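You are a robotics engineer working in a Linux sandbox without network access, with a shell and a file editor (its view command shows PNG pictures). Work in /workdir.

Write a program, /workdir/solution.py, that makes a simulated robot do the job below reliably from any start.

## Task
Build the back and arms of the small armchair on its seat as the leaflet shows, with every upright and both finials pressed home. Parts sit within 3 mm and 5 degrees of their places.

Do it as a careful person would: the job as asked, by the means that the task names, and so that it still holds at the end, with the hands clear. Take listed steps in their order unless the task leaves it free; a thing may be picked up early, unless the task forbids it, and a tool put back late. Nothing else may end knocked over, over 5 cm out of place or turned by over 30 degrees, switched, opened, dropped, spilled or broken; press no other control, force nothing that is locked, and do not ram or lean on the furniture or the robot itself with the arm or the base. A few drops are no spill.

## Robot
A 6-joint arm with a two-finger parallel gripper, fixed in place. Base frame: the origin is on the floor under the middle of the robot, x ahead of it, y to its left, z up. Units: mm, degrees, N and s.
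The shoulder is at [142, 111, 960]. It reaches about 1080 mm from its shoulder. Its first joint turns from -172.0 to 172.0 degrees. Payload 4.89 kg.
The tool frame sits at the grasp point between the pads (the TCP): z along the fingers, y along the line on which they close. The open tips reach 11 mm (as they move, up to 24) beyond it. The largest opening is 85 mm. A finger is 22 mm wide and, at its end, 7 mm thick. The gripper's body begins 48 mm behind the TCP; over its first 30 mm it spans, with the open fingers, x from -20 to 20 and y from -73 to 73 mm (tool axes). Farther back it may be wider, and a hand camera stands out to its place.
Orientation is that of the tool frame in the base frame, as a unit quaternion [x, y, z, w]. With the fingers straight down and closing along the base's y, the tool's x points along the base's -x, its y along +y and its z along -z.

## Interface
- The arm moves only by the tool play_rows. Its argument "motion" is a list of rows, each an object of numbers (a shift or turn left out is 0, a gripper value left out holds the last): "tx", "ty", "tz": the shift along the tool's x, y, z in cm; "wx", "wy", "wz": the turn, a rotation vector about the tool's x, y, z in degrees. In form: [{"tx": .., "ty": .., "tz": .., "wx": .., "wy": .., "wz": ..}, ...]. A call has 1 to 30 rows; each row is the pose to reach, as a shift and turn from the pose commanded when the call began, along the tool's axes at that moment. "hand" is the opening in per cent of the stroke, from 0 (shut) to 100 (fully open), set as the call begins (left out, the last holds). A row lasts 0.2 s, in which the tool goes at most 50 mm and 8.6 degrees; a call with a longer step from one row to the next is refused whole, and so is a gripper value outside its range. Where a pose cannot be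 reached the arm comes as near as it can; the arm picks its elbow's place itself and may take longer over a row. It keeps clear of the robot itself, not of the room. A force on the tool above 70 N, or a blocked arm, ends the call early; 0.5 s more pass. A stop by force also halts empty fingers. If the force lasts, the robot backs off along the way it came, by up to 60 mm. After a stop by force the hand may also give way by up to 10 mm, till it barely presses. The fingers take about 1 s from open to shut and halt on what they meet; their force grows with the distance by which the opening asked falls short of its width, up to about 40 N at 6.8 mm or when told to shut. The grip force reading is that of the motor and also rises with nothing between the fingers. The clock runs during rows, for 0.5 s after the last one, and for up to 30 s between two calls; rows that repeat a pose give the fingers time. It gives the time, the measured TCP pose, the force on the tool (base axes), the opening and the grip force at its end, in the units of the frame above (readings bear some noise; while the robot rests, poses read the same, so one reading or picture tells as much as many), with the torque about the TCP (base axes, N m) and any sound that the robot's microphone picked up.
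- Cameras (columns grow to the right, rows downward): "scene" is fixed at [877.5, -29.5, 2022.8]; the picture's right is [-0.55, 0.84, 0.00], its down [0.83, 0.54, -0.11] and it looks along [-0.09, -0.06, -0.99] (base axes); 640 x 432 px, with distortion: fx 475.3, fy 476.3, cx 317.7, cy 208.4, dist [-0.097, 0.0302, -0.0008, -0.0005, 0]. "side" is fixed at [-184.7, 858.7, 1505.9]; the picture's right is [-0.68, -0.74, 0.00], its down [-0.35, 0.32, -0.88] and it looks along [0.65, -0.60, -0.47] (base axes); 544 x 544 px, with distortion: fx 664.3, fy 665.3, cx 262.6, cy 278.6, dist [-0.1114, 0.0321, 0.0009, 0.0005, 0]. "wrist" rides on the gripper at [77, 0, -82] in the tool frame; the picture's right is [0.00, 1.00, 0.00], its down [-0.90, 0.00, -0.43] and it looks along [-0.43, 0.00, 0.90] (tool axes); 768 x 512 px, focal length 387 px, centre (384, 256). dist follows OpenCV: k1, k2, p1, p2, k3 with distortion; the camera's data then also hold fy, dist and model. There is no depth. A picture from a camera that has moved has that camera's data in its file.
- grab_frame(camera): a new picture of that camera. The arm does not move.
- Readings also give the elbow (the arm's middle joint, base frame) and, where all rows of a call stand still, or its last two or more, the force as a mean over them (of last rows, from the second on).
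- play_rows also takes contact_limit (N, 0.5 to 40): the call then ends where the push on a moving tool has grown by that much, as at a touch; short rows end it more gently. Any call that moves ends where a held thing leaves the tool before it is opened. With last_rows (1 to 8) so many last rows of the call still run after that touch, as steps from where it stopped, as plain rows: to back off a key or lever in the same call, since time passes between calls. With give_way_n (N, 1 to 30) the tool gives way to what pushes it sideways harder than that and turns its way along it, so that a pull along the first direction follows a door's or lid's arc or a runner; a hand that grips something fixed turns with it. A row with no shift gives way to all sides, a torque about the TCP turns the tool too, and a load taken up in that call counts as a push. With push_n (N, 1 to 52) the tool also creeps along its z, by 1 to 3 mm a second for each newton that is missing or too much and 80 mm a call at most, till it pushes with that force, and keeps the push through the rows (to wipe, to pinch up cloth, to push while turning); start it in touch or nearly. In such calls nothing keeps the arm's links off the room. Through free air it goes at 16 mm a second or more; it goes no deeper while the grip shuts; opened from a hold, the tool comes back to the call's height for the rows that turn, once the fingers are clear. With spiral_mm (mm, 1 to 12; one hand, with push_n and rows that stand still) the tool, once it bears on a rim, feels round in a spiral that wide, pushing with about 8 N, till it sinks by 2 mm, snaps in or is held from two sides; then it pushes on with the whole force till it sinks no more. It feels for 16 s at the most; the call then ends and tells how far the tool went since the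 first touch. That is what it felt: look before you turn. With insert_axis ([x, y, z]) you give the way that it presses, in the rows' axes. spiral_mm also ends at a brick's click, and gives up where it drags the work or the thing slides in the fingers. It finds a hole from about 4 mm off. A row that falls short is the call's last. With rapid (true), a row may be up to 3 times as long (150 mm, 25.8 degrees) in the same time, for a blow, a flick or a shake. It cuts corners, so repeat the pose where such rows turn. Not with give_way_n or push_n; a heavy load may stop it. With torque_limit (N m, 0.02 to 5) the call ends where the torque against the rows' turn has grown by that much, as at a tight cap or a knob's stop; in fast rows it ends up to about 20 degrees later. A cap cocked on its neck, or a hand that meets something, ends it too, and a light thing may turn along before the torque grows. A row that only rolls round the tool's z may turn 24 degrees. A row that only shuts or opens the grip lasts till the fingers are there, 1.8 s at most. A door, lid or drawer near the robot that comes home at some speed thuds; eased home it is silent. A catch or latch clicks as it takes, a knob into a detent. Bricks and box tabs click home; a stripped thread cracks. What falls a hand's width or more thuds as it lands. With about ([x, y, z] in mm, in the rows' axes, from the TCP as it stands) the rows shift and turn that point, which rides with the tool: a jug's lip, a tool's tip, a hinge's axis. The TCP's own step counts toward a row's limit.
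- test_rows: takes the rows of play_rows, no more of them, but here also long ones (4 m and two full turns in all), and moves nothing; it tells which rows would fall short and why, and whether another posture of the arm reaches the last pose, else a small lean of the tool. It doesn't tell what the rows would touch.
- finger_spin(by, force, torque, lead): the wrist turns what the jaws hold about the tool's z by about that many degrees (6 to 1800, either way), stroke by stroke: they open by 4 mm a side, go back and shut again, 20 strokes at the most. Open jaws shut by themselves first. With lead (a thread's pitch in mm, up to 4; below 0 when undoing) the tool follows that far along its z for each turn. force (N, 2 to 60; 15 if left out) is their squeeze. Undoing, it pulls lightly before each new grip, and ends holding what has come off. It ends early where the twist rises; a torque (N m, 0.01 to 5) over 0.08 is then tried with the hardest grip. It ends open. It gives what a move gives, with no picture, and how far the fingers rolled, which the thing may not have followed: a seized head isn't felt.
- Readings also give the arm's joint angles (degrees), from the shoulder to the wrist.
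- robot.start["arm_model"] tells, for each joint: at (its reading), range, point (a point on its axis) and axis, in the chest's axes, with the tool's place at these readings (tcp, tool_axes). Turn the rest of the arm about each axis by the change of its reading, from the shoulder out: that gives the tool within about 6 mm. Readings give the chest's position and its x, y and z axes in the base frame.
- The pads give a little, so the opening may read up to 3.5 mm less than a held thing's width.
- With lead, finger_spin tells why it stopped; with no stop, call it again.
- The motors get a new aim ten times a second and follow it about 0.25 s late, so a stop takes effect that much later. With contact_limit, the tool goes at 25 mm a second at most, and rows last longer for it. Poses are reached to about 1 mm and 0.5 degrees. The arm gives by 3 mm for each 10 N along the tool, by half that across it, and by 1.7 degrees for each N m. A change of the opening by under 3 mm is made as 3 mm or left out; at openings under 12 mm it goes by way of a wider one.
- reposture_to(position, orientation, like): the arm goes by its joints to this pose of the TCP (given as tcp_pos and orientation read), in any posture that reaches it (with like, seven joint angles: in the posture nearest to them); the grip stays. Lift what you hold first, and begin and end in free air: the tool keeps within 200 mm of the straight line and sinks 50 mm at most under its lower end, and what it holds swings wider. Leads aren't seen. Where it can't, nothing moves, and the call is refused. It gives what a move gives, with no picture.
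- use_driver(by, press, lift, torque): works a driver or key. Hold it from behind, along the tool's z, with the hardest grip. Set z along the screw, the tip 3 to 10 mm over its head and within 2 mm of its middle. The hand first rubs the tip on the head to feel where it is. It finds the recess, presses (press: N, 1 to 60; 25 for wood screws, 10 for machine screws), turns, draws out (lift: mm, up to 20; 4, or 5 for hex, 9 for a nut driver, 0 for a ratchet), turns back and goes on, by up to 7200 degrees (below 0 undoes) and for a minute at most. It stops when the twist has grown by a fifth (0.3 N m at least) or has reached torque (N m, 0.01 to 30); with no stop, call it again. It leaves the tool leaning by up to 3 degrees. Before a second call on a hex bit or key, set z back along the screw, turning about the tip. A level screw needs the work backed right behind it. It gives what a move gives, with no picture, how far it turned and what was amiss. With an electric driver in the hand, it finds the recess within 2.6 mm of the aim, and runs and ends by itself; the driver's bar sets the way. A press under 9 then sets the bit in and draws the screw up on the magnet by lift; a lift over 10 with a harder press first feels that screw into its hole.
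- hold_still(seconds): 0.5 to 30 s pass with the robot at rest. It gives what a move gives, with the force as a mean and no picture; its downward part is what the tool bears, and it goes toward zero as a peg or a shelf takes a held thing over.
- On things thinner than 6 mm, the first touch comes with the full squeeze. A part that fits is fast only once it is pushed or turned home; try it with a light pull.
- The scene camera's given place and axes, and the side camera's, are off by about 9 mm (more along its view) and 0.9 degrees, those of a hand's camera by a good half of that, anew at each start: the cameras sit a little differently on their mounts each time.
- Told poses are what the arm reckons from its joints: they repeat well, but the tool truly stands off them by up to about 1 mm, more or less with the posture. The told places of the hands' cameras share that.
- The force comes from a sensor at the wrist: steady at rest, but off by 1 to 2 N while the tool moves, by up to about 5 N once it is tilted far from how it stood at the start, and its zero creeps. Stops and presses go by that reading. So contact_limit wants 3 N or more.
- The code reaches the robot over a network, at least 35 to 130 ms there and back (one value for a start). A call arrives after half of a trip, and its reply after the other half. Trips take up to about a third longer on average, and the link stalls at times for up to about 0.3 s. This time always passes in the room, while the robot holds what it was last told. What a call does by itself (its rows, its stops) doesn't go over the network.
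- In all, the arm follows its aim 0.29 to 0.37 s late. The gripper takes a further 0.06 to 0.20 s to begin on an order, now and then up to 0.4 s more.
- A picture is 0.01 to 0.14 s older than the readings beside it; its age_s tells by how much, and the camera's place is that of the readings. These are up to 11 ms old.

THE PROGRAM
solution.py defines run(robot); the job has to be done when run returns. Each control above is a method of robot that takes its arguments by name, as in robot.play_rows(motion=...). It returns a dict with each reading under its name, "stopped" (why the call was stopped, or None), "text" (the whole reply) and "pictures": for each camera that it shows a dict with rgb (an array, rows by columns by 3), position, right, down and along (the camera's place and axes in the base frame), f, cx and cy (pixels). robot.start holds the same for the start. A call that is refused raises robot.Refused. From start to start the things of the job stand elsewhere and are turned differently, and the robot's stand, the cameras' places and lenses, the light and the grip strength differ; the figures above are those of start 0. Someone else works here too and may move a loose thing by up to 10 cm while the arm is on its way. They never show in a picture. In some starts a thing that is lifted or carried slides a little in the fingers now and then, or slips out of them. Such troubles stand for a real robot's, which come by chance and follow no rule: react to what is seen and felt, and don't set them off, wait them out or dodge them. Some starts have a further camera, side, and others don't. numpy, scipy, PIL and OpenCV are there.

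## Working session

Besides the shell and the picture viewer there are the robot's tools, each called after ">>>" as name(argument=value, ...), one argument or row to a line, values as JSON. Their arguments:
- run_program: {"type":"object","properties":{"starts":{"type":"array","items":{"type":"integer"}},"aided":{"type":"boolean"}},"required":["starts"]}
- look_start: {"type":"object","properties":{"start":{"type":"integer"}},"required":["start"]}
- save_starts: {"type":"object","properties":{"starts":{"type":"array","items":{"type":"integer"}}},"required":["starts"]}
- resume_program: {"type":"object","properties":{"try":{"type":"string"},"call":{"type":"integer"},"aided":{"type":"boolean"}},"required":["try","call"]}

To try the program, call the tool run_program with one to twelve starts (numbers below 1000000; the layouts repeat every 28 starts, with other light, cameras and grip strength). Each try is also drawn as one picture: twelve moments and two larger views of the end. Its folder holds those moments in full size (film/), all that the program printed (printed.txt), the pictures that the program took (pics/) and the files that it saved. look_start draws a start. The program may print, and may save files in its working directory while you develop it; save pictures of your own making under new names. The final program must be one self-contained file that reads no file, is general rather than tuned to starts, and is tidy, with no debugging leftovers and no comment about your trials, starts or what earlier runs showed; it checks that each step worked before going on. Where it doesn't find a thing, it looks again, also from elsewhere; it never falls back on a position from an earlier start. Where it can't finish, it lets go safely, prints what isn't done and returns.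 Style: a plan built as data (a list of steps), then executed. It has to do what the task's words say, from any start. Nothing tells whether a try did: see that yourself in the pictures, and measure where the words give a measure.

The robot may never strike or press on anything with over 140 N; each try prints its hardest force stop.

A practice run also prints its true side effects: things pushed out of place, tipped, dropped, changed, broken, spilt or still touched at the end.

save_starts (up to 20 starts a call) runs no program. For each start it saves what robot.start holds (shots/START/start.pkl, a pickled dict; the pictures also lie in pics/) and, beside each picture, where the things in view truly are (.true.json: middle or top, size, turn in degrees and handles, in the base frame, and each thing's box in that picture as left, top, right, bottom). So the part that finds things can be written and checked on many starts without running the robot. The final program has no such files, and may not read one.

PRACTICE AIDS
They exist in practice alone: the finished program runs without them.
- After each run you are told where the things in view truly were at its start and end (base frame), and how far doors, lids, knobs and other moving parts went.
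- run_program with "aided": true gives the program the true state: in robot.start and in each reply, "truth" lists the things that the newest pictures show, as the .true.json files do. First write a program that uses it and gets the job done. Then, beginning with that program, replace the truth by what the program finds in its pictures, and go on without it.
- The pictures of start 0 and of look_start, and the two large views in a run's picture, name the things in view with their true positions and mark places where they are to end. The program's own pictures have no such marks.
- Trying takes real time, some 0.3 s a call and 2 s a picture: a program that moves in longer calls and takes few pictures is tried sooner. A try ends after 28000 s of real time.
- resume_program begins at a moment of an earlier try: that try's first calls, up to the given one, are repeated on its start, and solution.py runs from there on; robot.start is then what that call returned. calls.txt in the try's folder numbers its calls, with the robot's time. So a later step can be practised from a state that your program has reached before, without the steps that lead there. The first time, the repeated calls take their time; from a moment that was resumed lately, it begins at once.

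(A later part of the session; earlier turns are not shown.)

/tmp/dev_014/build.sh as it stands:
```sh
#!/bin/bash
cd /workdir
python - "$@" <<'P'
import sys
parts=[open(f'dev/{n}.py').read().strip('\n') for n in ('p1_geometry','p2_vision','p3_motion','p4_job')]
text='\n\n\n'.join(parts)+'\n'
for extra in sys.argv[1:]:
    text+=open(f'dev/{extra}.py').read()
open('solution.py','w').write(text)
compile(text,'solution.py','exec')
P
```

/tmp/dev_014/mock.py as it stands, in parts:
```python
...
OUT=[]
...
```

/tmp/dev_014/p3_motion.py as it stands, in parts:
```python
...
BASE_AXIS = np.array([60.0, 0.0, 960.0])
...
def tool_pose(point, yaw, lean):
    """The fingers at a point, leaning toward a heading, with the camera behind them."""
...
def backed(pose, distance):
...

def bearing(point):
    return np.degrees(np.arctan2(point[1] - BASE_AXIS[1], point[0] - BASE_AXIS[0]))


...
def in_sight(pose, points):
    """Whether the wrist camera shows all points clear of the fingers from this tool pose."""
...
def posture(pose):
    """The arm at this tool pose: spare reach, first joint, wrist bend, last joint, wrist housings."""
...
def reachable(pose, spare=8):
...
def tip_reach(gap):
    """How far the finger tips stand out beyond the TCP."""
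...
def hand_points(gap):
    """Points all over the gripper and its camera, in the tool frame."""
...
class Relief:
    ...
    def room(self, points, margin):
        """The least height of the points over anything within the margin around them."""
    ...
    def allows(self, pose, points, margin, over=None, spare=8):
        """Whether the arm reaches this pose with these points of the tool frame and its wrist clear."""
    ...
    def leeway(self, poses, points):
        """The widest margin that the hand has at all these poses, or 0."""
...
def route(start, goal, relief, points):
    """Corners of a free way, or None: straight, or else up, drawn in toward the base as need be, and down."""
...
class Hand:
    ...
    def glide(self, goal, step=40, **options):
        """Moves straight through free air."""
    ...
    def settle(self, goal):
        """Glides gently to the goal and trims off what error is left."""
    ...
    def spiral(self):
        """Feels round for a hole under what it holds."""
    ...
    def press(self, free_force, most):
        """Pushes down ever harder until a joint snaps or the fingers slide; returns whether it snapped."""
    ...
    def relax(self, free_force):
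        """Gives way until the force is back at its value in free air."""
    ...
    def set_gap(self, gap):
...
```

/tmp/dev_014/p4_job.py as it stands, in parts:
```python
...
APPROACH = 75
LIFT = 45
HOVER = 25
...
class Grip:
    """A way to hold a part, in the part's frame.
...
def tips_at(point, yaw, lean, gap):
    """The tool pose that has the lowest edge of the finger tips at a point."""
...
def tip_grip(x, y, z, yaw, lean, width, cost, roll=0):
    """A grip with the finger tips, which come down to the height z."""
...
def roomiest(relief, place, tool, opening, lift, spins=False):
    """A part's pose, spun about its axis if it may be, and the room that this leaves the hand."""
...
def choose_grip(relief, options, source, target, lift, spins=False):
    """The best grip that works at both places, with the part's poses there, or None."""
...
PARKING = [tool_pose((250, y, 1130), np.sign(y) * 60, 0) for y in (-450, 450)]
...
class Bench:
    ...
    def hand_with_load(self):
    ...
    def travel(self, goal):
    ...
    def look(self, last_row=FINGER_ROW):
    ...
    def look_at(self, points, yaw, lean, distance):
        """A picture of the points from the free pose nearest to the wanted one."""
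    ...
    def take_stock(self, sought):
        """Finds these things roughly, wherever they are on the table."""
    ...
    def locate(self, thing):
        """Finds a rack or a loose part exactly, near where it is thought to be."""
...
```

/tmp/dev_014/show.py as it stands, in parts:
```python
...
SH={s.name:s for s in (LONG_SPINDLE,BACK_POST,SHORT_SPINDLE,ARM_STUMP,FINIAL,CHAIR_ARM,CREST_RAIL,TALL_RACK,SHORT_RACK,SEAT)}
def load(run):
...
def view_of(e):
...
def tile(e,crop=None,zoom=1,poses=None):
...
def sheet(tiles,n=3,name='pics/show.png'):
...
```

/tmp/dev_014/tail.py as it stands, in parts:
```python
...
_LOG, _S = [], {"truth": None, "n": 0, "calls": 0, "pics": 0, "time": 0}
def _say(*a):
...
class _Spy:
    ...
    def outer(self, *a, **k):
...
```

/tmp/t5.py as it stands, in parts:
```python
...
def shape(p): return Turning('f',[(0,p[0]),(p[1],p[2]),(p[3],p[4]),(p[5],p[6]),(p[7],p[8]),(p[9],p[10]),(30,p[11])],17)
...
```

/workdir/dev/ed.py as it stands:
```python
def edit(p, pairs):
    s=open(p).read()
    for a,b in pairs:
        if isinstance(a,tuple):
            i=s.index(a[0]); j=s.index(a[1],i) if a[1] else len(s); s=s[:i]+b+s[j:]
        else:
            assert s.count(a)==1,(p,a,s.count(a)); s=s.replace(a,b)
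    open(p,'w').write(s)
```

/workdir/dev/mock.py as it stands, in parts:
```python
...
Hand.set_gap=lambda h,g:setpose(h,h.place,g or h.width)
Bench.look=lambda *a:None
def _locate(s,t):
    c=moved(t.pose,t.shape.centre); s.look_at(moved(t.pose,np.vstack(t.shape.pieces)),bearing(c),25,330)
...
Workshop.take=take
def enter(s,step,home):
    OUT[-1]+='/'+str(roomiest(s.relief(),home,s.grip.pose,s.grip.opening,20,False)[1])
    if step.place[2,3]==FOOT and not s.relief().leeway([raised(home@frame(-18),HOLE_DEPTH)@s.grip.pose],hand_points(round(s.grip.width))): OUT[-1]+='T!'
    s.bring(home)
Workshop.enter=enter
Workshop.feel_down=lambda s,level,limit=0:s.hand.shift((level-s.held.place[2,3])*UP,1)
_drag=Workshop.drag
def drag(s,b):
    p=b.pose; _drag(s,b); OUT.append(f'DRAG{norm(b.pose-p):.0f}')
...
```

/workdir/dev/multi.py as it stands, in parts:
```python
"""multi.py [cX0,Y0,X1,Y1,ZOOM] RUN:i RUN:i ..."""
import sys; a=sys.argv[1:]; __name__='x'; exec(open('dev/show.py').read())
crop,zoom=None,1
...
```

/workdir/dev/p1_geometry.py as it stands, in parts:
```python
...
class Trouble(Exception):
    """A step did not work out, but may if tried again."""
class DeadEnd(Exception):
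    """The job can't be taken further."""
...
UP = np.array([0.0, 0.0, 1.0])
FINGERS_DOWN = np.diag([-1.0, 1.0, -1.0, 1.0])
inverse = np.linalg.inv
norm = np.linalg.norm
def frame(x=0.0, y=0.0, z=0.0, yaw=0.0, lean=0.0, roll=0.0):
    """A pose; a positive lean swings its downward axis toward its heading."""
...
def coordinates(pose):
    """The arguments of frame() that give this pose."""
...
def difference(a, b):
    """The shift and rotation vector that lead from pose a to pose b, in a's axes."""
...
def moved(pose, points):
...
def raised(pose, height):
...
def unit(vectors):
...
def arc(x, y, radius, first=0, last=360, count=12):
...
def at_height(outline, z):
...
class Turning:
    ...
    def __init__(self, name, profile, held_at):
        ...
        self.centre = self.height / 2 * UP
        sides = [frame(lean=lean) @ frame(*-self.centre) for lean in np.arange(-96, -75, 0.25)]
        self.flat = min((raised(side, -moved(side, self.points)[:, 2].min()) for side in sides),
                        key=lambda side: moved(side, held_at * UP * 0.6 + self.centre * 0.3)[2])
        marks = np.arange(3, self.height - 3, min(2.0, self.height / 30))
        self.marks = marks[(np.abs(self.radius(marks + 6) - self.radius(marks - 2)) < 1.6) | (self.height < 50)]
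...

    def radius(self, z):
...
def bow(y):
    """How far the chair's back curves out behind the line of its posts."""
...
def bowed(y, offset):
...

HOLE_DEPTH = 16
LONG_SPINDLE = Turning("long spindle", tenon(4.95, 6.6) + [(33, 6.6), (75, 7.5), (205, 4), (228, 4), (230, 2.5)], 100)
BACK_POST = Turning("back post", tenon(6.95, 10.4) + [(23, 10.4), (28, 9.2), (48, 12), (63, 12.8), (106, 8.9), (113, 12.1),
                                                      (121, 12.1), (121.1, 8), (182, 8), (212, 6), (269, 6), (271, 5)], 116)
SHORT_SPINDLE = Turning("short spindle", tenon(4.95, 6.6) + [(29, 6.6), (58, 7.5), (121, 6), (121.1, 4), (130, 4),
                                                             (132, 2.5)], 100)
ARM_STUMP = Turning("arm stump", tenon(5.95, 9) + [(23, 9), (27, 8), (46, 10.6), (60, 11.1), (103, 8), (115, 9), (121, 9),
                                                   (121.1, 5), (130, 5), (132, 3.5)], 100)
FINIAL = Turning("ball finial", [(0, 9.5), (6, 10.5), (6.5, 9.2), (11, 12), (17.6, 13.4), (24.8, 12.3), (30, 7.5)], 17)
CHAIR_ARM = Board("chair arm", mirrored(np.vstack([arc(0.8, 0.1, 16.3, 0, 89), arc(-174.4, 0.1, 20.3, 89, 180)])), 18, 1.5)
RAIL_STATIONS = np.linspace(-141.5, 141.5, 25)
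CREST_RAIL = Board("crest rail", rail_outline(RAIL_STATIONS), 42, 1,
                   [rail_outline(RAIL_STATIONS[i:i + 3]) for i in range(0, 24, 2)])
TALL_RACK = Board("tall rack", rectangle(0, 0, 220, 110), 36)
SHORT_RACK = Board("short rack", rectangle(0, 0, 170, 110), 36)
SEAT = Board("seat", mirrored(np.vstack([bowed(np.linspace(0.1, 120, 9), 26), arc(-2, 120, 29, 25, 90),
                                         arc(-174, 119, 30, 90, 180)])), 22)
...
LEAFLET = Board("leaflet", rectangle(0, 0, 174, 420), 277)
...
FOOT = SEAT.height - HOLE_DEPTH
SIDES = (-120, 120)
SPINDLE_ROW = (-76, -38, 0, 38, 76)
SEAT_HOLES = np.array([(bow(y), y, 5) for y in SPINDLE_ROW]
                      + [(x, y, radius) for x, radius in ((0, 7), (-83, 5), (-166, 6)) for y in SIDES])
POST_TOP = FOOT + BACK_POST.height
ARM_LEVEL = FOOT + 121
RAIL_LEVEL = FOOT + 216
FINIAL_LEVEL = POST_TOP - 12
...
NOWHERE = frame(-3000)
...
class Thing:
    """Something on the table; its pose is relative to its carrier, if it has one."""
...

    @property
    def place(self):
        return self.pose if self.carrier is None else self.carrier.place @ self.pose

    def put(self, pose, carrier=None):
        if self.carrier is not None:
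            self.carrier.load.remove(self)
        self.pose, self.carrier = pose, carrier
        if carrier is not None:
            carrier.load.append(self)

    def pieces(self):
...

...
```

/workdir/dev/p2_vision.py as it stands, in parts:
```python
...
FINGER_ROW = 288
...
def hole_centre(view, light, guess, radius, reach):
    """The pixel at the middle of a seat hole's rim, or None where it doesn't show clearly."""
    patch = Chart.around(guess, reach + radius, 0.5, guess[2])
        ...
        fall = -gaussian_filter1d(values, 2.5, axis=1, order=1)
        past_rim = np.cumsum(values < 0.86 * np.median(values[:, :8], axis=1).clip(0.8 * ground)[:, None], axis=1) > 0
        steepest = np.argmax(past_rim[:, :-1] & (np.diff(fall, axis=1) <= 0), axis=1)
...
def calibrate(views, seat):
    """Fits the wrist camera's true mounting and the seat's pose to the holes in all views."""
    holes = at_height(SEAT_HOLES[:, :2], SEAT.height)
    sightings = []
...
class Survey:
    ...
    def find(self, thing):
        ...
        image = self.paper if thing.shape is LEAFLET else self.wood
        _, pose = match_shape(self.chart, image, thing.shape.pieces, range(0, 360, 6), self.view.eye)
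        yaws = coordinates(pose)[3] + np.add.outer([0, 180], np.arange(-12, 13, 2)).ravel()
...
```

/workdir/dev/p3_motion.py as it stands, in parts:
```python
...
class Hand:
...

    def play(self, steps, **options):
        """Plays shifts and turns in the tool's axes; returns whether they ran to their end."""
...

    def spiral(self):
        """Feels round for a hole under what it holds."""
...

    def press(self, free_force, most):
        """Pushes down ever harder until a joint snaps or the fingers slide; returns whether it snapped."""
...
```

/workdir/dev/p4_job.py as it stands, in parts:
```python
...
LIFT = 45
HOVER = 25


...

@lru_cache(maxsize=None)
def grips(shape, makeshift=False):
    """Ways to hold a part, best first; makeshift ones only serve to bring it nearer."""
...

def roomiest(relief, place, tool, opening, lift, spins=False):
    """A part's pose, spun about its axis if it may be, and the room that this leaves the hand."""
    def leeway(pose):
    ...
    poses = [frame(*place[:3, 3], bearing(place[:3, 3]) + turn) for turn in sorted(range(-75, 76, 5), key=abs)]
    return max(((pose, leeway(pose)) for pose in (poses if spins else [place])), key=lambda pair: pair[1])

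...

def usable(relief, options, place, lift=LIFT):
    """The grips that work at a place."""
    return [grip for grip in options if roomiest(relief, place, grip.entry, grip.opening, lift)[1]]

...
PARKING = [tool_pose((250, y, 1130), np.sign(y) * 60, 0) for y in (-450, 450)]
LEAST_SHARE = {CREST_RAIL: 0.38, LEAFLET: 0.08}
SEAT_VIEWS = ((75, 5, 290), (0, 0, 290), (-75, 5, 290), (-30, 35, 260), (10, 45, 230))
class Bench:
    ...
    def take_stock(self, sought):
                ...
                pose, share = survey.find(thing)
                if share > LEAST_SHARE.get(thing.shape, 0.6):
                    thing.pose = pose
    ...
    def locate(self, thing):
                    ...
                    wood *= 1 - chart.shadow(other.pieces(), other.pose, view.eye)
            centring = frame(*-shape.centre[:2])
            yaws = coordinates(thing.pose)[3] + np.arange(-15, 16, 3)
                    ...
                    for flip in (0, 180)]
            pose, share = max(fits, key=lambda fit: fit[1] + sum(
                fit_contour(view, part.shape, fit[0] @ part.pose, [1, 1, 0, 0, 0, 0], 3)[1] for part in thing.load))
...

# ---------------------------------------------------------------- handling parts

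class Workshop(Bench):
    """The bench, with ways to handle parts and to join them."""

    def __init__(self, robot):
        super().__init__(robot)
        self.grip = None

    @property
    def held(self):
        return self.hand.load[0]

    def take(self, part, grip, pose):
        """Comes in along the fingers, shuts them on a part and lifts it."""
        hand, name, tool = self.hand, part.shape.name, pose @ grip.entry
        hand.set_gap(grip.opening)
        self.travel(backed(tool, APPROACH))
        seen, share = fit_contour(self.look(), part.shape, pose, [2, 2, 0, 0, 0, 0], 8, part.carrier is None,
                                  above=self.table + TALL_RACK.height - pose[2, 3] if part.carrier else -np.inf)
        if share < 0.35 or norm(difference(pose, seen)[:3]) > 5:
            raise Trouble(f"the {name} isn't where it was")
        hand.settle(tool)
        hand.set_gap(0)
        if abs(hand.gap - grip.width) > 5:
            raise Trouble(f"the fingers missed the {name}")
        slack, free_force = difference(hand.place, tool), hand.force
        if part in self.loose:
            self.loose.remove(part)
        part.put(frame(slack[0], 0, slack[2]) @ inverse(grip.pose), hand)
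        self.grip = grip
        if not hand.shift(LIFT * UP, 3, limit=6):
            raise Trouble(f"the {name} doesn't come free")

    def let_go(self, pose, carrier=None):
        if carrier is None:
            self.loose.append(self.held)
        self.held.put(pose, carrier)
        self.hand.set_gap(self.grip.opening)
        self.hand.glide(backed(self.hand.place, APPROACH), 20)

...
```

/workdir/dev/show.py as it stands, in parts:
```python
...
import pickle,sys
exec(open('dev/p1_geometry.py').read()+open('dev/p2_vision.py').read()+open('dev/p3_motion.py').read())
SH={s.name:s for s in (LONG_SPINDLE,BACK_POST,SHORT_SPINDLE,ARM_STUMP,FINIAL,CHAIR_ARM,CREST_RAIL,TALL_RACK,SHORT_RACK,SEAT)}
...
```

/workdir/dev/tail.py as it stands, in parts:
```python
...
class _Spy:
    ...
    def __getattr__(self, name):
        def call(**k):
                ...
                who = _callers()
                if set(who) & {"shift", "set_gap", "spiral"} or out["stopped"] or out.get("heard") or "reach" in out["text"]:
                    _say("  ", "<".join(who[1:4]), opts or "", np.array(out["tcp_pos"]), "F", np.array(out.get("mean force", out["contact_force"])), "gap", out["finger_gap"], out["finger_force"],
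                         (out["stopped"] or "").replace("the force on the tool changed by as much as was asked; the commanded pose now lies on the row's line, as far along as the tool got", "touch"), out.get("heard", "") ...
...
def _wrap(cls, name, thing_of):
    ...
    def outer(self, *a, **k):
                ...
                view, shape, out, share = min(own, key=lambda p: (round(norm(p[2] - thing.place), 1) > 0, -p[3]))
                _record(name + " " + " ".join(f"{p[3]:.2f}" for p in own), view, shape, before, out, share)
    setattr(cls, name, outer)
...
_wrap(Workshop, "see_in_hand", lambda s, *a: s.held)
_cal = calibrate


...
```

```bash
cd /workdir; python - <<'E'
import sys; sys.path.insert(0,'dev')
from ed import edit
edit('dev/p1_geometry.py',[
(('        sides = [frame(lean=lean)','        marks = np.arange(3,'),'''        heights = np.arange(self.height)
        balance = np.average(heights, weights=self.radius(heights) ** 2) * UP
        sides = [frame(lean=lean) @ frame(*-self.centre) for lean in np.arange(-96, -70, 0.25)]
        self.flat = min((raised(side, -moved(side, self.points)[:, 2].min()) for side in sides),
                        key=lambda side: moved(side, balance)[2])
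'''),
('HOLE_DEPTH = 16\n','HOLE_DEPTH, CHAMFER = 16, 1.1\n'),
('''    def put(self, pose, carrier=None):''','''    @property
    def lying(self):
        return self.place[2, 2] < 0.7

    @property
    def rest(self):
        """Its pose on a level plane, with its middle over the origin."""
        return np.eye(4) if isinstance(self.shape, Turning) and not self.lying else self.shape.flat

    def put(self, pose, carrier=None):'''),
])
edit('dev/p2_vision.py',[
('''"""The pixel at the middle of a seat hole's rim, or None where it doesn't show clearly."""''','''"""The pixel at the middle of a seat hole's mouth, or None where it doesn't show clearly near the guess."""'''),
('values < 0.86 * np.median(values[:, :8], axis=1).clip(0.8 * ground)[:, None], axis=1) > 0','values < 0.66 * np.median(values[:, :8], axis=1).clip(0.8 * ground)[:, None], axis=1) > 0'),
('at_height(SEAT_HOLES[:, :2], SEAT.height)','at_height(SEAT_HOLES[:, :2], SEAT.height - CHAMFER)'),
(('        _, pose = match_shape(self.chart, image, thing.shape.pieces',None),'''        own, laden = ([moved(thing.rest, piece) for piece in pieces] for pieces in (thing.shape.pieces, thing.pieces()))
        _, pose = match_shape(self.chart, image, own, range(0, 360, 6), self.view.eye)
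        yaws = coordinates(pose)[3] + np.add.outer([0, 180], np.arange(-12, 13, 2)).ravel()
        share, pose = match_shape(self.chart, image, laden, yaws, self.view.eye, pose[:3, 3], 200)
        return pose @ thing.rest, share
'''),
])
edit('dev/p3_motion.py',[
(('    def spiral(self):','    def press('),''),
('''    def play(self, steps''','''    @property
    def moment(self):
        return np.array(self.reading["moment"])

    def play(self, steps'''),
])
edit('dev/p4_job.py',[
('HOVER = 25\n','HOVER = 20\n'),
(('@lru_cache(maxsize=None)\ndef grips','def roomiest'),'''def lying_grips(shape, makeshift):
    """Ways to hold a turning that lies on its side; leaning toward its foot lets the hand stand it up."""
    if makeshift:
        ways = product(shape.held_at + np.array([0, -25, 25, -50, 50]), (0, 180), range(-45, 46, 15))
    else:
        ways = product([shape.held_at], [0], (-45, -55))
    for station, yaw, lean in ways:
        if 15 < station < shape.height - 10:
            pose = tips_at((moved(shape.flat, station * UP)[0], 0, 2.5), yaw, lean, 2 * shape.radius(station))
            yield Grip(inverse(shape.flat) @ pose, frame(z=station), 2 * shape.radius(station),
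                       abs(station - shape.held_at) / 15 + abs(lean) / 15)


@lru_cache(maxsize=None)
def grips(shape, makeshift=False, lying=False):
    """Ways to hold a part, best first; makeshift ones only serve to bring it nearer."""
    if lying:
        found = lying_grips(shape, makeshift)
    elif shape is CHAIR_ARM and makeshift:
        found = [tip_grip(x, 0, 3, yaw, lean, 33 - x * 0.046, abs(x + 95) / 15 + abs(lean) / 15)
                 for x, yaw, lean in product(range(-170, 0, 25), (0, 180), range(-45, 46, 15))]
    elif shape is CHAIR_ARM:
        found = [tip_grip(x, 0, 3, 0, lean, 33 - x * 0.046, abs(x + 125) / 15 + abs(lean) / 15)
                 for x, lean in product((-125, -110, -145), (-15, 0, 10, 20, 30))]
    elif shape is CREST_RAIL:
        rolls = (0, -8, 8, -16, 16) if makeshift else (0,)
        found = [tip_grip(bow(y), y, 12, side + np.degrees(np.arctan(y / 277)), lean, 20.5,
                          abs(y) / 12 + abs(lean) / 20 + abs(roll) / 5, roll)
                 for y, side, lean, roll in product(range(-90, 91, 30 if makeshift else 15), (-90, 90),
                                                    (-45, -30, -15, 0, 15, 30), rolls)]
        ends = at_height(bowed(RAIL_STATIONS[[0, -1]], 0), shape.height)
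        found = [grip for grip in found if makeshift or any(in_sight(grip.pose, [end]) for end in ends)]
    elif shape is FINIAL:
        found = [tip_grip(2, 0, 3, 0, lean, 26, abs(lean - 30) / 5) for lean in (30, 20, 40)]
    else:
        found = [Grip(backed(tool_pose(shape.held_at * UP, 0, 45), 8), frame(z=shape.held_at),
                      2 * shape.radius(shape.held_at))]
    return sorted(found, key=lambda grip: grip.cost)


'''),
('''    """A part's pose, spun about its axis if it may be, and the room that this leaves the hand."""''','''    """A part's pose, spun about its upright axis if it may be, and the room that this leaves the hand."""'''),
('(poses if spins else [place])','(poses if spins and place[2, 2] > 0.9 else [place])'),
('''def usable(relief, options, place, lift=LIFT):''','''def usable(relief, options, place, lift=LIFT, spins=False):'''),
('grip.entry, grip.opening, lift)[1]]','grip.entry, grip.opening, lift, spins)[1]]'),
('LEAST_SHARE = {CREST_RAIL: 0.38, LEAFLET: 0.08}','LEAST_SHARE = {SEAT: 0.6, TALL_RACK: 0.6, SHORT_RACK: 0.6, CHAIR_ARM: 0.6, LEAFLET: 0.08}'),
('LEAST_SHARE.get(thing.shape, 0.6)','LEAST_SHARE.get(thing.shape, 0.38)'),
(('            centring = frame(*-shape.centre[:2])','            pose, share = max(fits, key=lambda fit: fit[1] + sum('),'''            rest = thing.rest
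            yaws = coordinates(thing.pose @ inverse(rest))[3] + np.arange(-15, 16, 3)
            _, rough = match_shape(chart, wood, [moved(rest, piece) for piece in shape.pieces], yaws, view.eye, centre, 45)
            fits = [fit_contour(view, shape, rough @ frame(yaw=flip) @ rest, [6, 6, 0, 0, 0, 3], 8, True, inverse(rest))
                    for flip in (0, 180)]
'''),
(('# ---------------------------------------------------------------- handling parts',None),'''# ---------------------------------------------------------------- handling parts

POKES = np.vstack([np.zeros(3), at_height(arc(0, 0, 2.4, count=6), 0)])
VIEWPOINTS = {BACK_POST: [(-14, 18), (-14, -18)], CREST_RAIL: [(-45, 0)]}


class Workshop(Bench):
    """The bench, with ways to handle parts and to join them."""

    def __init__(self, robot):
        super().__init__(robot)
        self.grip = None

    @property
    def held(self):
        return self.hand.load[0]

    def take(self, part, grip, pose):
        """Comes in along the fingers, shuts them on a part and lifts it."""
        hand, name, tool = self.hand, part.shape.name, pose @ grip.entry
        hand.set_gap(grip.opening)
        self.travel(backed(tool, APPROACH))
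        seen, share = fit_contour(self.look(), part.shape, pose, [2, 2, 0, 0, 0, 0], 8, part.carrier is None,
                                  inverse(part.rest), self.table + TALL_RACK.height - pose[2, 3] if part.carrier else -1)
        if share < 0.35 or norm(difference(pose, seen)[:3]) > 5:
            raise Trouble(f"the {name} isn't where it was")
        hand.settle(tool)
        free_force = hand.force
        hand.set_gap(0)
        if abs(hand.gap - grip.width) > 5:
            raise Trouble(f"the fingers missed the {name}")
        slack = difference(hand.place, tool)
        if part in self.loose:
            self.loose.remove(part)
        part.put(frame(slack[0], 0, slack[2]) @ inverse(grip.pose), hand)
        self.grip = grip
        hand.relax(free_force)
        if not hand.shift(LIFT * UP, 3, limit=7):
            raise Trouble(f"the {name} doesn't come free")

    def let_go(self, pose, carrier=None):
        if carrier is None:
            self.loose.append(self.held)
        self.held.put(pose, carrier)
        self.hand.set_gap(self.grip.opening)
        self.hand.glide(backed(self.hand.place, APPROACH), 20)

    def lose(self, part):
        part.put(NOWHERE @ part.shape.flat)
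        self.loose.append(part)

    def bring(self, pose):
        """Moves the held part gently to a pose close by."""
        self.hand.settle(pose @ inverse(self.held.pose))

    def free_spots(self, part, rest):
        """Poses on the bare table that a part could be put down at, the nearest first."""
        relief, (chart, top) = self.relief(part), self.table_top
        inside = cv2.erode(top, np.ones((15, 15), np.uint8))
        here = moved(part.place, part.shape.centre)[:2]
        spots = sorted(product(range(520, 1000, 40), range(-640, 640, 40)),
                       key=lambda spot: norm(spot - here) + 2 * max(norm(spot - BASE_AXIS[:2]), 750))
        for (x, y), turn in product(spots, (0, 30, -30, 60, -60, 90, -90, 120, -120)):
            pose = frame(x, y, self.table, bearing((x, y)) + turn) @ rest
            rim = moved(pose, part.shape.points)
            if inside[chart.cells(rim)].all() and relief.room(rim, 36) > -1:
                yield pose

    def put_down(self, spot):
        self.travel(raised(spot @ self.grip.pose, LIFT))
        if self.hand.shift(-(LIFT + 8) * UP, 1.5, limit=5) or self.hand.gap < 3:
            raise Trouble(f"the {self.held.shape.name} doesn't come to rest")
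        self.let_go(spot)

    def move_aside(self, part, proper, later):
        """Puts a part where one of the proper grips will work among the later relief; returns whether it could."""
        relief = self.relief(part)
        makeshift = usable(relief, grips(part.shape, True, part.lying), part.pose)
        for spot in self.free_spots(part, part.rest) if makeshift else ():
            farther = frame(*20 * unit((spot[:3, 3] - BASE_AXIS) * [1, 1, 0])) @ spot
            if usable(later, usable(later, proper, farther), spot) and (
                    choice := choose_grip(relief, makeshift, part.pose, spot, LIFT)):
                grip = choice[0]
                points = np.vstack([hand_points(grip.opening), moved(inverse(grip.pose), part.shape.points)])
                if route(raised(part.pose, LIFT) @ grip.entry, raised(spot, LIFT) @ grip.pose, relief, points):
                    self.take(part, grip, part.pose)
                    self.put_down(spot)
                    return True
        return False

    def drag(self, part):
        """Draws a part that is out of reach nearer, with the finger tips on its top."""
        hand, relief = self.hand, self.relief(part)
        rim = moved(part.pose, part.shape.points)
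        middle = moved(part.pose, part.shape.centre) * [1, 1, 2] - self.table * UP
        for length, turn, lean in product((55, 25), (0, -30, 30, -60, 60), (45, 55, 65)):
            way = moved(frame(yaw=bearing(middle) + turn), (-length, 0, 0))
            tool = tips_at(middle, bearing(middle), lean, 14)
            if (all(relief.room(rim + share * way, 15 * share) > -1 for share in (0.3, 0.6, 1))
                    and relief.leeway([tool, raised(tool, HOVER), frame(*way) @ tool], hand_points(14))):
                hand.set_gap(14)
                self.travel(raised(tool, HOVER))
                if hand.shift(-(HOVER + 6) * UP, 1.5, limit=4):
                    raise Trouble(f"the fingers missed the {part.shape.name}")
                hand.shift(-3 * UP, 1)
                hand.shift(way, 3)
                hand.shift(HOVER * UP, 8)
                part.pose = frame(*way) @ part.pose
                return
        raise Trouble(f"the {part.shape.name} is out of reach")

    def fetch(self, step):
        """Takes a part of the step's kind; returns its pose at home, spun to suit the hand."""
        home, lift, spins = self.chair.place @ step.place, step.depth + HOVER, isinstance(step.shape, Turning)
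        stock = [part for parts in (self.loose, *(rack.load for rack in self.racks)) for part in parts
                 if part.shape is step.shape]
        part = min(stock, key=lambda part: (
            part.carrier is not None, norm(moved(part.place, part.shape.centre)[:2] - BASE_AXIS[:2])))
        for _ in range(5):
            self.locate(part.carrier or part)
            relief, options = self.relief(part), grips(part.shape, False, part.lying)
            if choice := choose_grip(relief, options, part.place, home, lift, spins):
                grip, source, home = choice
                self.take(part, grip, source)
                return home
            if part.carrier:
                break
            if not self.move_aside(part, usable(relief, options, home, lift, spins), relief):
                self.drag(part)
        raise Trouble(f"there is no room to take the {step.shape.name}")

    def viewpoint(self, step, home):
        """A tool pose from which both the held part and its joint show."""
        relief, points = self.relief(), self.hand_with_load()
        tools = [raised(home @ frame(x, y), step.depth + HOVER) @ inverse(self.held.pose)
                 for x, y in VIEWPOINTS.get(step.shape, []) + [(0, 0)]]
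        return next((tool for tool in tools if relief.allows(tool, points, 6)), tools[-1])

    def see_in_hand(self, view):
        """Measures how the part sits in the fingers; returns whether it has slid down in them."""
        part, hinge = self.held, self.grip.hinge

        def fit(slide, pitch):
            guess = part.place @ hinge @ frame(z=-slide, lean=pitch) @ inverse(hinge)
            spread = [3 if isinstance(part.shape, Board) else 0.8, 0.6, 2.5 if slide else 0, 0.4, 1.5, 0.3]
            pose, share = fit_contour(view, part.shape, guess, spread, 10, about=hinge)
            return share - (0.12 if slide else 0) - abs(pitch) / 100, slide, pose

        best = fit(0, 0)
        if best[0] < 0.85:
            best = max((fit(*start) for start in product((0, 8, 16, 24, 32), (0, -4, 4, -8, 8))), key=lambda fit: fit[0])
        score, slide, pose = best
        if score < 0.45:
            raise Trouble(f"the {part.shape.name} doesn't sit right in the fingers")
        part.pose = inverse(self.hand.place) @ pose
        return slide > 0

    def see_joint(self, view, step, home):
        """How far the hole or the post that the held part goes on stands from its place."""
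        if step.is_upright:
            mouth = moved(home, (HOLE_DEPTH - CHAMFER) * UP)
            pixel = hole_centre(view, view.brightness(), mouth, step.shape.radius(5), 4)
            return np.zeros(3) if pixel is None else view.on_level(pixel, mouth[2]) - mouth
        post = min((part.place for part in self.chair.load if part.shape is BACK_POST),
                   key=lambda post: norm(post[:2, 3] - (view.eye[:2] + self.hand.place[:2, 3]) / 2))
        seen, share = fit_contour(view, BACK_POST, post, [2, 2, 0, 0, 0, 0], 10, above=BACK_POST.height - 12)
        return (seen - post)[:3, 3] * (share > 0.7)

    def note_touch(self, level):
        """Corrects the held part's height in the fingers, now that it is known to bear at this level."""
        part = self.held
        part.pose = inverse(self.hand.place) @ raised(part.place, level - part.place[2, 3])

    def touch_off(self, home):
        """Finds the height of the held upright's foot by a touch on the seat beside its hole."""
        beside = raised(home @ frame(-18), HOLE_DEPTH)
        self.bring(raised(beside, 15))
        if self.hand.shift(-30 * UP, 1.2, limit=4):
            raise Trouble(f"the {self.held.shape.name} doesn't touch the seat")
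        self.note_touch(beside[2, 3])

    def feel_down(self, level, depth):
        """Lowers the held part until it bears or tips; returns how far above the level it then is."""
        hand, free_moment = self.hand, self.hand.moment
        for goal, pace in ((level + depth - 7, 1.2), (level - 6, 1.5)):
            way = goal - self.held.place[2, 3]
            if way < 0 and (not hand.shift(way * UP, pace, limit=5) or norm((hand.moment - free_moment)[:2]) > 0.2):
                break
        if hand.gap < 3:
            raise Trouble(f"the {self.held.shape.name} has slipped out")
        return self.held.place[2, 3] - level

    def enter(self, step, home):
        """Feels the held part into its joint, as far as it goes without force; returns the force in free air."""
        hand, level = self.hand, home[2, 3]
        self.travel(self.viewpoint(step, home))
        for attempt in range(4):
            if attempt:
                hand.shift((level + step.depth + HOVER - self.held.place[2, 3]) * UP, 3)
                hand.settle(self.viewpoint(step, home))
            view = self.look(None if step.shape is FINIAL else FINGER_ROW)
            if self.see_in_hand(view):
                if not step.is_upright:
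                    raise Trouble(f"the {step.shape.name} has slid in the fingers")
                self.touch_off(home)
                continue
            aim = frame(*self.see_joint(view, step, home)) @ home
            self.bring(raised(aim, step.depth + 8))
            free_force, hand.heard = hand.force, ""
            for poke in POKES:
                if poke.any():
                    hand.shift(4 * UP, 2)
                    hand.shift((moved(aim, poke) - self.held.place[:3, 3]) * [1, 1, 0], 2)
                left = self.feel_down(level, step.depth)
                if left < step.slack:
                    return free_force
                if left > step.depth + 1.5:
                    self.note_touch(level + step.depth)
                if left > step.depth + 1.5 or left > step.depth - 9 and not attempt:
                    break
        raise Trouble(f"the {step.shape.name} doesn't go into its place")

    def tamp(self, part):
        """Presses a part home from above with the shut fingers."""
        hand, top = self.hand, moved(part.place, part.shape.height * UP)
        tools = [backed(tool_pose(top, bearing(top), lean), tip_reach(0)) @ frame(y=3.5) for lean in (0, 10, 20, 30)]
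        tool = next((tool for tool in tools if reachable(raised(tool, LIFT))), tools[-1])
        hand.set_gap(0)
        self.travel(raised(tool, LIFT))
        free_force, hand.heard = hand.force, ""
        if hand.shift(-(LIFT + 7) * UP, 1.5, limit=5):
            self.lose(part)
            raise Trouble(f"the {part.shape.name} has fallen from its place")
        was_home = hand.place[2, 3] < tool[2, 3] + 1
        snapped = hand.press(free_force, 40)
        hand.shift(LIFT * UP, 8)
        if not (snapped or was_home):
            raise Trouble(f"the {part.shape.name} can't be pressed home")

    def fitted(self, step):
        return next((part for part in self.chair.load if part.pose is step.place), None)

    # ------------------------------------------------------------ the steps

    def lay_ready(self, _):
        """Moves the boards that the uprights would put out of reach."""
        uprights = [Thing(step.shape, self.chair.place @ step.place) for step in PLAN if step.is_upright]
        stock = [part for rack in self.racks for part in rack.load]
        for thing in (*self.racks, *self.loose):
            self.locate(thing)
        for board in list(self.loose):
            step = next(step for step in PLAN if step.shape is board.shape)
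            later = self.relief(board, *stock, planned=uprights)
            proper = usable(later, grips(board.shape), self.chair.place @ step.place, step.depth + HOVER)
            if not usable(later, proper, board.pose):
                self.move_aside(board, proper, later)

    def press_in(self, step):
        """Takes an upright or a finial and presses it home."""
        snapped = False
        if not self.fitted(step):
            snapped = self.hand.press(self.enter(step, self.fetch(step)), 30)
            self.let_go(step.place, self.chair)
        if not snapped:
            self.tamp(self.fitted(step))

    def thread(self, step):
        """Threads a board over the posts and lowers it onto the uprights."""
        home = self.chair.place @ step.place
        if self.fitted(step):
            view = self.look_at(moved(home, step.shape.points), bearing(home[:3, 3]), 25, 260)
        else:
            self.enter(step, self.fetch(step))
            self.let_go(step.place, self.chair)
            view = self.look()
        if fit_contour(view, step.shape, home, [2, 2, 0, 0, 0, 0.5], 8)[1] < 0.5:
            raise Trouble(f"the {step.shape.name} doesn't show in its place")

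    # ------------------------------------------------------------ when a step fails

    def set_back(self):
        """Puts the held part down on the table, where it can be taken anew."""
        hand, part, relief = self.hand, self.held, self.relief()
        lying = isinstance(part.shape, Turning) and (part.shape is not FINIAL or part.lying)
        rest = part.shape.flat if lying else part.rest
        hand.shift(np.clip(40 - relief.room(moved(part.place, part.shape.points), 3), 1, None) * UP, 3)
        for spot in self.free_spots(part, rest):
            tool = raised(spot @ self.grip.pose, 20)
            if relief.leeway([tool, raised(tool, LIFT), backed(tool, APPROACH)], hand_points(self.grip.opening)) > 9:
                return self.put_down(spot)
        raise Trouble(f"there is no room to put the {part.shape.name} down")

    def free_hand(self):
        """Leaves the hand empty and clear of everything."""
        hand = self.hand
        if hand.load:
            hand.set_gap(0)
            if hand.gap > 3:
                return self.set_back()
            self.lose(self.held)
        if not self.relief().allows(hand.place, self.hand_with_load(), 3):
            hand.set_gap(hand.gap + 10)
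            hand.glide(backed(hand.place, APPROACH), 20)

    def carry_out(self, step):
        for attempt in range(6):
            try:
                if attempt:
                    self.free_hand()
                    if step.action is not Workshop.survey:
                        self.take_stock([*self.racks, *self.loose])
                return step.action(self, step)
            except Trouble as trouble:
                reason = trouble
        raise DeadEnd(reason)

    def withdraw(self):
        try:
            self.free_hand()
            self.travel(min(PARKING, key=lambda pose: norm(pose - self.hand.place)))
        except Trouble as trouble:
            print(f"The arm isn't drawn back, as {trouble}.")


# ---------------------------------------------------------------- the plan

@dataclass(frozen=True, eq=False)
class Step:
    """place: the part's pose on the seat; depth: the length of its way in; slack: what force may be left to do."""
    name: str
    action: object
    shape: object = None
    place: np.ndarray = None
    depth: float = 0.0
    slack: float = 0.0

    @property
    def is_upright(self):
        return self.depth == HOLE_DEPTH


def upright(shape, x, y):
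    return Step(f"press in {shape.name}", Workshop.press_in, shape, frame(x, y, FOOT), HOLE_DEPTH, 11.5)


def board(shape, y, level):
    return Step(f"put on {shape.name}", Workshop.thread, shape, frame(0, y, level), POST_TOP - level, 5)


def finial(y):
    return Step("press on finial", Workshop.press_in, FINIAL, frame(0, y, FINIAL_LEVEL), POST_TOP - FINIAL_LEVEL, 7)


PLAN = [
    Step("find the parts", Workshop.survey),
    Step("lay the boards ready", Workshop.lay_ready),
    *(upright(LONG_SPINDLE, bow(y), y) for y in sorted(SPINDLE_ROW, key=abs)),
    *(upright(BACK_POST, 0, y) for y in SIDES),
    *(upright(SHORT_SPINDLE, -83, y) for y in SIDES),
    *(upright(ARM_STUMP, -166, y) for y in SIDES),
    *(board(CHAIR_ARM, y, ARM_LEVEL) for y in SIDES),
    board(CREST_RAIL, 0, RAIL_LEVEL),
    *(finial(y) for y in SIDES),
]


def run(robot):
    shop, steps = Workshop(robot), list(PLAN)
    try:
        while steps:
            shop.carry_out(steps[0])
            steps.pop(0)
    except DeadEnd as reason:
        print(f"Stopped, as {reason}. Not done: {', '.join(step.name for step in steps)}.")
    shop.withdraw()
'''),
])
edit('dev/tail.py',[
('''if set(who) & {"shift", "set_gap", "spiral"} or''','''held = _S["shop"].hand.load if "shop" in _S else []
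                slid, _S["gap"] = held and abs(out["finger_gap"] - _S.get("gap", 0)) > 0.45, out["finger_gap"]
                if slid or set(who) & {"shift", "set_gap"} or'''),
('''"gap", out["finger_gap"]''','''"M%.2f" % norm(out["moment"][:2]), "gap", out["finger_gap"]'''),
('''_cal = calibrate
''','''_joint = Workshop.see_joint


def _joint2(self, *a):
    out = _joint(self, *a)
    _say("joint", out[:2])
    return out


Workshop.see_joint = _joint2
_feel = Workshop.feel_down


def _feel2(self, *a):
    out = _feel(self, *a)
    _say(f"left {out:.1f}")
    return out


Workshop.feel_down = _feel2
_cal = calibrate
'''),
('''name + " " + " ".join(f"{p[3]:.2f}" for p in own)''','''name + " " + " ".join(f"{p[3]:.2f}" for p in own[:2])'''),
])
edit('dev/mock.py',[
(('def enter(s,step,home):','_drag='),'''def enter(s,step,home):
    OUT[-1]+='/'+str(roomiest(s.relief(),home,s.grip.pose,s.grip.opening,20,False)[1])
    if step.place[2,3]==FOOT and not s.relief().leeway([raised(home@frame(-18),HOLE_DEPTH)@s.grip.pose],hand_points(round(s.grip.width))): OUT[-1]+='T!'
    vp=s.viewpoint(step,home); s.travel(vp)
    if step.shape in VIEWPOINTS and norm((s.held.place-home)[:2,3])<1: OUT[-1]+='V!'
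    s.bring(home)
Workshop.enter=enter
'''),
("Bench.look=lambda *a:None","Bench.look=lambda *a:None\nHand.relax=lambda *a:None"),
])
E
dev/build.sh tail; tail -5 dev/mock.py; python - <<'E'
for n in ('p1_geometry','p2_vision','p3_motion','p4_job'): exec(open(f'/workdir/dev/{n}.py').read())
np.set_printoptions(suppress=True,precision=0,linewidth=200)
print([ (round(g.hinge[1,3]),round(coordinates(g.pose@FINGERS_DOWN)[4]),round(g.cost,1)) for g in grips(CREST_RAIL) if coordinates(g.pose@FINGERS_DOWN)[3]>0])
E
(python dev/mock.py $(seq 0 13) > /tmp/m1.txt &) ; python dev/mock.py $(seq 14 27) > /tmp/m2.txt; sleep 20; cat /tmp/m1.txt /tmp/m2.txt | sed -E 's/(12|9)\/(12|9) //g' | cut -c1-260
```

```text
            OUT.append(f'<{step.name}: {e}>')
            if s.hand.load: s.held.put(step.place if step.shape else NOWHERE,s.chair)
            setpose(s.hand,PARKING[0])
        worst=max(worst,time.time()-t1)
    print(i,s.chair.pose[:2,3],*OUT,f't={time.time()-t:.0f}/{worst:.0f}',flush=True)
[(-45, 30, 5.2), (-60, -15, 5.8), (-45, -45, 6.0), (-75, 0, 6.2), (-60, -30, 6.5), (-60, 30, 6.5), (-75, -15, 7.0), (-75, 15, 7.0), (-60, -45, 7.2), (-90, 0, 7.5), (-75, -30, 7.8), (-90, -15, 8.2), (-90, 15, 8.2), (-75, -45, 8.5), (-90, -30, 9.0), (-90, -45, 9.8)]
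0 [899. -42.] 12/6 12/6 12(-125,0,-0,0)/12 DRAG55 DRAG55 12(-125,0,-0,0)/12 12(0,-90,-0,0)->[760. 440.] 12(54,-81,30,0)/12 12(30)/9 12(30)/9 t=34/25
1 [797. -53.] 12/6 12/6 9(-125,0,-0,0)/12 12(-127,0,20,0)/12 12(54,-81,30,0)/12 12(30)/12 12(30)/9 t=10/1
2 [845.   1.] 12/3 12/6 12/6 12(-125,0,-0,0)/12 12(-125,0,-0,0)/12 12(54,-81,30,0)/12 12(30)/12 12(30)/12 t=10/1
3 hidden
4 [847. -52.] 12(10,-90,30,-8)->[720. 400.] 12/6 12/6 12(-125,0,-0,0)/12 12(-125,0,-0,0)/12 12(54,-81,30,0)/12 12(30)/12 12(30)/12 t=15/7
5 [801.  51.] 12/6 12/6 12(-125,0,-0,0)/12 12(-125,0,-0,0)/12 12(-54,81,30,0)/12 12(30)/12 12(30)/9 t=12/1
6 [ 800. -103.] 12(-46,180,15,0)->[ 600. -520.] 12/6 12(-125,0,-0,0)/12 12(-125,0,-0,0)/12 12(-54,81,30,0)/12 12(30)/12 12(30)/12 t=14/3
7 [896. -47.] 12/6 12/6 12(-125,0,-0,0)/12 12(-125,0,-0,0)/12 12(-29,-96,-15,8)->[760. 360.] 12(54,-81,30,0)/12 12(30)/12 12(30)/12 t=20/11
8 [ 793. -102.] 12/3 12/6 12/6 12(-125,0,-0,0)/12 12(-125,0,-0,0)/12 12(54,-81,30,0)/12 12(30)/9 12(30)/9 t=9/1
9 [802.   1.] 12/6 12(-125,0,-0,0)/12 12(-125,0,-0,0)/12 12(-54,81,30,0)/12 12(30)/12 12(30)/12 t=8/1
10 [ 796. -153.] 12/6 12/6 12(-125,0,-0,0)/12 12(-125,0,-0,0)/12 12(-54,81,30,0)/12 6(30)/9 12(30)/9 t=8/1
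14 [ 798. -101.] 12/6 3(-125,0,-0,0)/12 12(-125,0,-0,0)/12 12(-54,81,30,0)/12 12(30)/9 12(30)/9 t=7/1
15 [857. -11.] 12/6 12(-125,0,-0,0)/12 6(-125,0,-0,0)/12 12(54,-81,30,0)/12 12(30)/12 12(30)/12 t=7/1
16 [ 898. -150.] 12(-10,90,30,0)->[720. 280.] 12/6 12/6 12/6 DRAG55 12(-96,0,-15,0)->[ 680. -640.] 12(-125,0,-0,0)/12 12(-120,0,10,0)/12 12(54,-81,30,0)/12 12(30)/9 12(30)/9 t=10/2
17 [ 850. -100.] 12(-125,0,-0,0)/12 12(-120,0,10,0)/12 12(54,-81,30,0)/12 12(30)/12 12(30)/12 t=8/1
18 hidden
19 [845.  -3.] 12/6 3(-105,0,10,0)/12 12(-127,0,20,0)/12 12(-54,81,30,0)/12 12(30)/9 12(30)/9 t=9/1
20 hidden
21 [ 896. -100.] 12(-36,0,-30,0)->[680. 200.] 12/6 12/6 12(-125,0,-0,0)/12 6(-145,0,-0,0)/12 12(0,-90,-0,0)->[760. 280.] 12(54,-81,30,0)/12 12(30)/12 12(30)/12 t=33/21
22 [ 897. -100.] 12(-86,0,-30,0)->[ 680. -440.] 12/6 12/6 12(-125,0,-0,0)/12 3(-105,0,10,0)/12 12(1,90,15,0)->[800. 320.] 12(54,-81,30,0)/12 12(30)/9 12(30)/9 t=16/8
23 [745. -50.] 12/6 12/6 12(-125,0,-0,0)/12 12(-125,0,-0,0)/12 12(54,-81,30,0)/12 12(30)/12 12(30)/9 t=9/1
24 [ 751. -146.] 12/6 12(-125,0,-0,0)/12 12(-126,0,-15,0)/12 12(-54,81,30,0)/12 12(30)/9 12(30)/9 t=9/1
25 [804.  43.] 12/6 12/6 12(-125,0,-0,0)/12 12(-125,0,-0,0)/12 12(54,-81,30,0)/12 12(30)/12 12(30)/12 t=8/1
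26 [850. -99.] 12(-96,180,15,0)->[ 640. -560.] 12/3 12/6 12(-125,0,-0,0)/12 12(-125,0,-0,0)/12 12(-54,81,30,0)/12 12(30)/9 12(30)/9 t=8/1
27 [799.  57.] 12/3 12/6 9(-125,0,-0,0)/12 12(-125,0,-0,0)/12 12(-54,81,30,0)/12 12(30)/9 12(30)/9 t=8/1
```

```bash
cd /workdir; python - <<'E'
import sys; sys.path.insert(0,'dev')
from ed import edit
edit('dev/p3_motion.py',[
('''def bearing(point):''','''def displaced(pose, ahead, left=0.0):
    """A tool pose shifted level, along its heading and across it."""
    return frame(*moved(frame(yaw=coordinates(pose @ FINGERS_DOWN)[3]), (ahead, left, 0))) @ pose


def bearing(point):'''),
])
edit('dev/p4_job.py',[
(('        rolls = (0, -8, 8, -16, 16) if makeshift else (0,)','    elif shape is FINIAL:'),'''        ways = (product(range(-90, 91, 30), range(-45, 31, 15), (0, -8, 8, -16, 16)) if makeshift else
                product(range(-30, 31, 15), range(-45, 16, 15), [0]))
        found = [tip_grip(bow(y), y, 12, side + np.degrees(np.arctan(y / 277)), lean, 20.5,
                          abs(y) / 10 + abs(lean) / 15 + abs(roll) / 5, roll)
                 for (y, lean, roll), side in product(ways, (-90, 90))]
'''),
('''VIEWPOINTS = {BACK_POST: [(-14, 18), (-14, -18)], CREST_RAIL: [(-45, 0)]}
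''','''# How far back and aside a part is held for its joint to show in the picture.
VIEWPOINTS = {BACK_POST: (14, 18), CREST_RAIL: (55, 45)}
'''),
(('''    def take(self, part, grip, pose):''','''        hand.settle(tool)'''),'''    def confirm(self, part, pose, approach):
        """A last look at a part from the hand's way in, for the rail from nearer its end; returns its pose."""
        peek = displaced(approach, -70)
        wanted = part.shape is CREST_RAIL and self.relief().allows(peek, self.hand_with_load(), 12)
        self.travel(peek if wanted else approach)
        hidden = self.table + TALL_RACK.height - pose[2, 3] if part.carrier else -np.inf
        seen, share = fit_contour(self.look(), part.shape, pose, [2, 2, 0, 0, 0, 0], 8, not part.carrier,
                                  inverse(part.rest), hidden)
        if share < 0.35 or norm(difference(pose, seen)[:3]) > 5:
            raise Trouble(f"the {part.shape.name} isn't where it was")
        self.hand.glide(seen @ inverse(pose) @ approach)
        return pose if part.carrier else seen

    def take(self, part, grip, pose):
        """Comes in along the fingers, shuts them on a part and lifts it."""
        hand, name = self.hand, part.shape.name
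        hand.set_gap(grip.opening)
        tool = self.confirm(part, pose, backed(pose @ grip.entry, APPROACH)) @ grip.entry
'''),
(('''        tools = [raised(home @ frame(x, y), step.depth + HOVER)''','''    def see_in_hand('''),'''        above, (back, aside) = raised(home, step.depth + HOVER) @ inverse(self.held.pose), VIEWPOINTS.get(step.shape, (0, 0))
        tools = [tool for left in (aside, -aside) if relief.allows(tool := displaced(above, -back, left), points, 6)]
        return max(tools, key=lambda tool: posture(tool)[0], default=above)

'''),
('''            spread = [3 if isinstance(part.shape, Board) else 0.8, 0.6, 2.5 if slide else 0, 0.4, 1.5, 0.3]
''','''            spread = [0.5, 0.5, 2.5 if slide else 0, 0.3, 1.5, 0.3]
'''),
])
edit('dev/p4_job.py',[('''        self.hand.glide(seen @ inverse(pose) @ approach)
''','''        if wanted:
            self.hand.glide(approach)
''')])
E
cat > /tmp/t8.py <<'E'
import sys; __name__='x'; exec(open('dev/show.py').read()); exec(open('dev/p4_job.py').read())
np.set_printoptions(suppress=True,precision=1,linewidth=220)
class W(Workshop):
    def __init__(s): pass
import types,collections
R=collections.defaultdict(list)
for r in (0,3,7,8,9,10,11,15,22):
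    prev=''
    for i,e in enumerate(load(f'014_start{r}/')):
        sh=SH[e['shape']]; sh=globals()[{'long spindle':'LONG_SPINDLE','back post':'BACK_POST','short spindle':'SHORT_SPINDLE','arm stump':'ARM_STUMP','ball finial':'FINIAL','chair arm':'CHAIR_ARM','crest rail':'CREST_RAIL'}.get(e['shape'],'SEAT')]
        if e['who'].startswith('see') and prev=='take':
            w=W(); w.hand=types.SimpleNamespace(place=e['tool'],load=[]); p=Thing(sh); p.put(inverse(e['tool'])@e['pose'],w.hand)
            w.grip=min(grips(sh)+grips(sh,True),key=lambda g:norm(g.pose-inverse(p.pose)))
            v=view_of(e); s0=fit_contour(v,sh,e['pose'],[0.5,0.5,0,.3,1.5,.3],10,about=w.grip.hinge)[1]
            try: slid=w.see_in_hand(v)
            except Trouble: slid='T'
            d=difference(e['pose'],p.place); R[sh.name].append(np.r_[d,s0])
            if slid or s0<0.8 or sh is CREST_RAIL: print(r,i,sh.name,slid,d,round(s0,2))
        prev=e['who']
for k,a in R.items(): a=np.array(a); print(k,np.median(a,0).round(2).tolist(),a.std(0))
E
python /tmp/t8.py
```

```text
0 49 chair arm False [-0.6 -0.3 -6.4  0.   2.9  0.2] 0.72
0 55 crest rail False [ 0.8  0.7 -0.4  0.8  0.  -0.5] 0.63
3 45 chair arm False [-0.4 -0.1 -1.7 -0.   0.8  0.1] 0.76
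3 49 chair arm False [ 0.2 -0.   3.6  0.  -1.7  0. ] 0.61
3 53 crest rail False [ 0.4 -0.1  0.  -0.1  0.  -0. ] 0.75
7 44 chair arm False [-0.5  0.1 -2.1  0.   1.  -0. ] 0.78
7 54 crest rail T [ 0. -0.  0.  0.  0.  0.] 0.3
9 29 back post False [ 1.2 -1.4  0.  -0.5 -0.6 -0. ] 0.78
9 43 arm stump True [  2.2  -0.3 -13.2  -0.1  -1.3  -0. ] 0.43
9 47 chair arm False [-0.8  0.1 -5.9  0.   2.7 -0. ] 0.77
9 55 crest rail False [ 0.7  0.3 -0.   0.2 -0.1 -0.2] 0.98
10 46 chair arm False [-0.7  0.3 -1.5 -0.   0.7 -0.2] 0.68
10 50 chair arm False [-0.5  0.3 -1.6 -0.   0.7 -0.1] 0.78
10 54 crest rail False [-0.1 -0.3 -0.1 -0.7 -0.1 -0. ] 0.92
11 54 chair arm False [-0.5  0.  -1.8 -0.   0.8  0.1] 0.76
11 60 crest rail False [ 0.3  0.6 -0.2  0.5 -0.2 -0.1] 1.0
15 46 chair arm False [-0.9 -0.1 -3.5 -0.   1.6 -0. ] 0.66
15 50 chair arm False [-0.9 -0.2 -3.5  0.   1.6  0.1] 0.62
15 54 crest rail False [-0.  -0.8  0.1 -0.9  0.2  0.3] 0.88
15 59 ball finial False [-0.4 -0.1  0.2  0.   4.7  0. ] 0.71
22 30 back post False [ 0.2 -0.5  0.  -0.2 -0.1 -0. ] 0.8
22 48 chair arm False [-0.   0.4 -0.4  0.   0.2 -0.1] 0.71
22 58 crest rail False [ 0.8  0.4 -0.1 -0.  -0.2 -0.3] 0.83
long spindle [0.43, -0.28, 0.0, -0.14, -0.28, -0.0, 0.98] [1.5 0.7 0.  0.2 0.8 0.  0. ]
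back post [0.62, -0.46, 0.0, -0.11, -0.31, -0.0, 0.87] [1.  0.5 0.  0.2 0.5 0.  0.1]
short spindle [0.27, 0.02, 0.0, 0.11, -0.19, 0.0, 0.96] [0.4 0.5 0.  0.2 0.2 0.  0. ]
arm stump [0.42, 0.05, 0.0, -0.01, -0.27, -0.0, 0.91] [2.2 0.5 3.2 0.1 1.2 0.  0.1]
chair arm [-0.51, -0.04, -2.06, -0.0, 0.95, 0.02, 0.77] [0.3 0.2 2.2 0.  1.  0.1 0.1]
crest rail [0.35, 0.14, -0.05, -0.01, -0.05, -0.08, 0.85] [0.4 0.5 0.1 0.5 0.1 0.2 0.2]
ball finial [0.22, 0.09, 0.02, -0.01, 0.46, -0.0, 0.9] [0.4 0.3 0.1 0.  1.8 0.  0.1]
```

```bash
cd /workdir; python - <<'E'
import sys; __name__='x'; exec(open('dev/show.py').read())
T=[]
for r,i in ((0,49),(3,49),(9,47),(3,53),(0,55),(22,58)):
    e=load(f'014_start{r}/')[i]; T.append(tile(e,(234,0,534,290),2,[(e['pose'],(0,0,255))]))
sheet(T,3)
E
```

```text
(no output)
```

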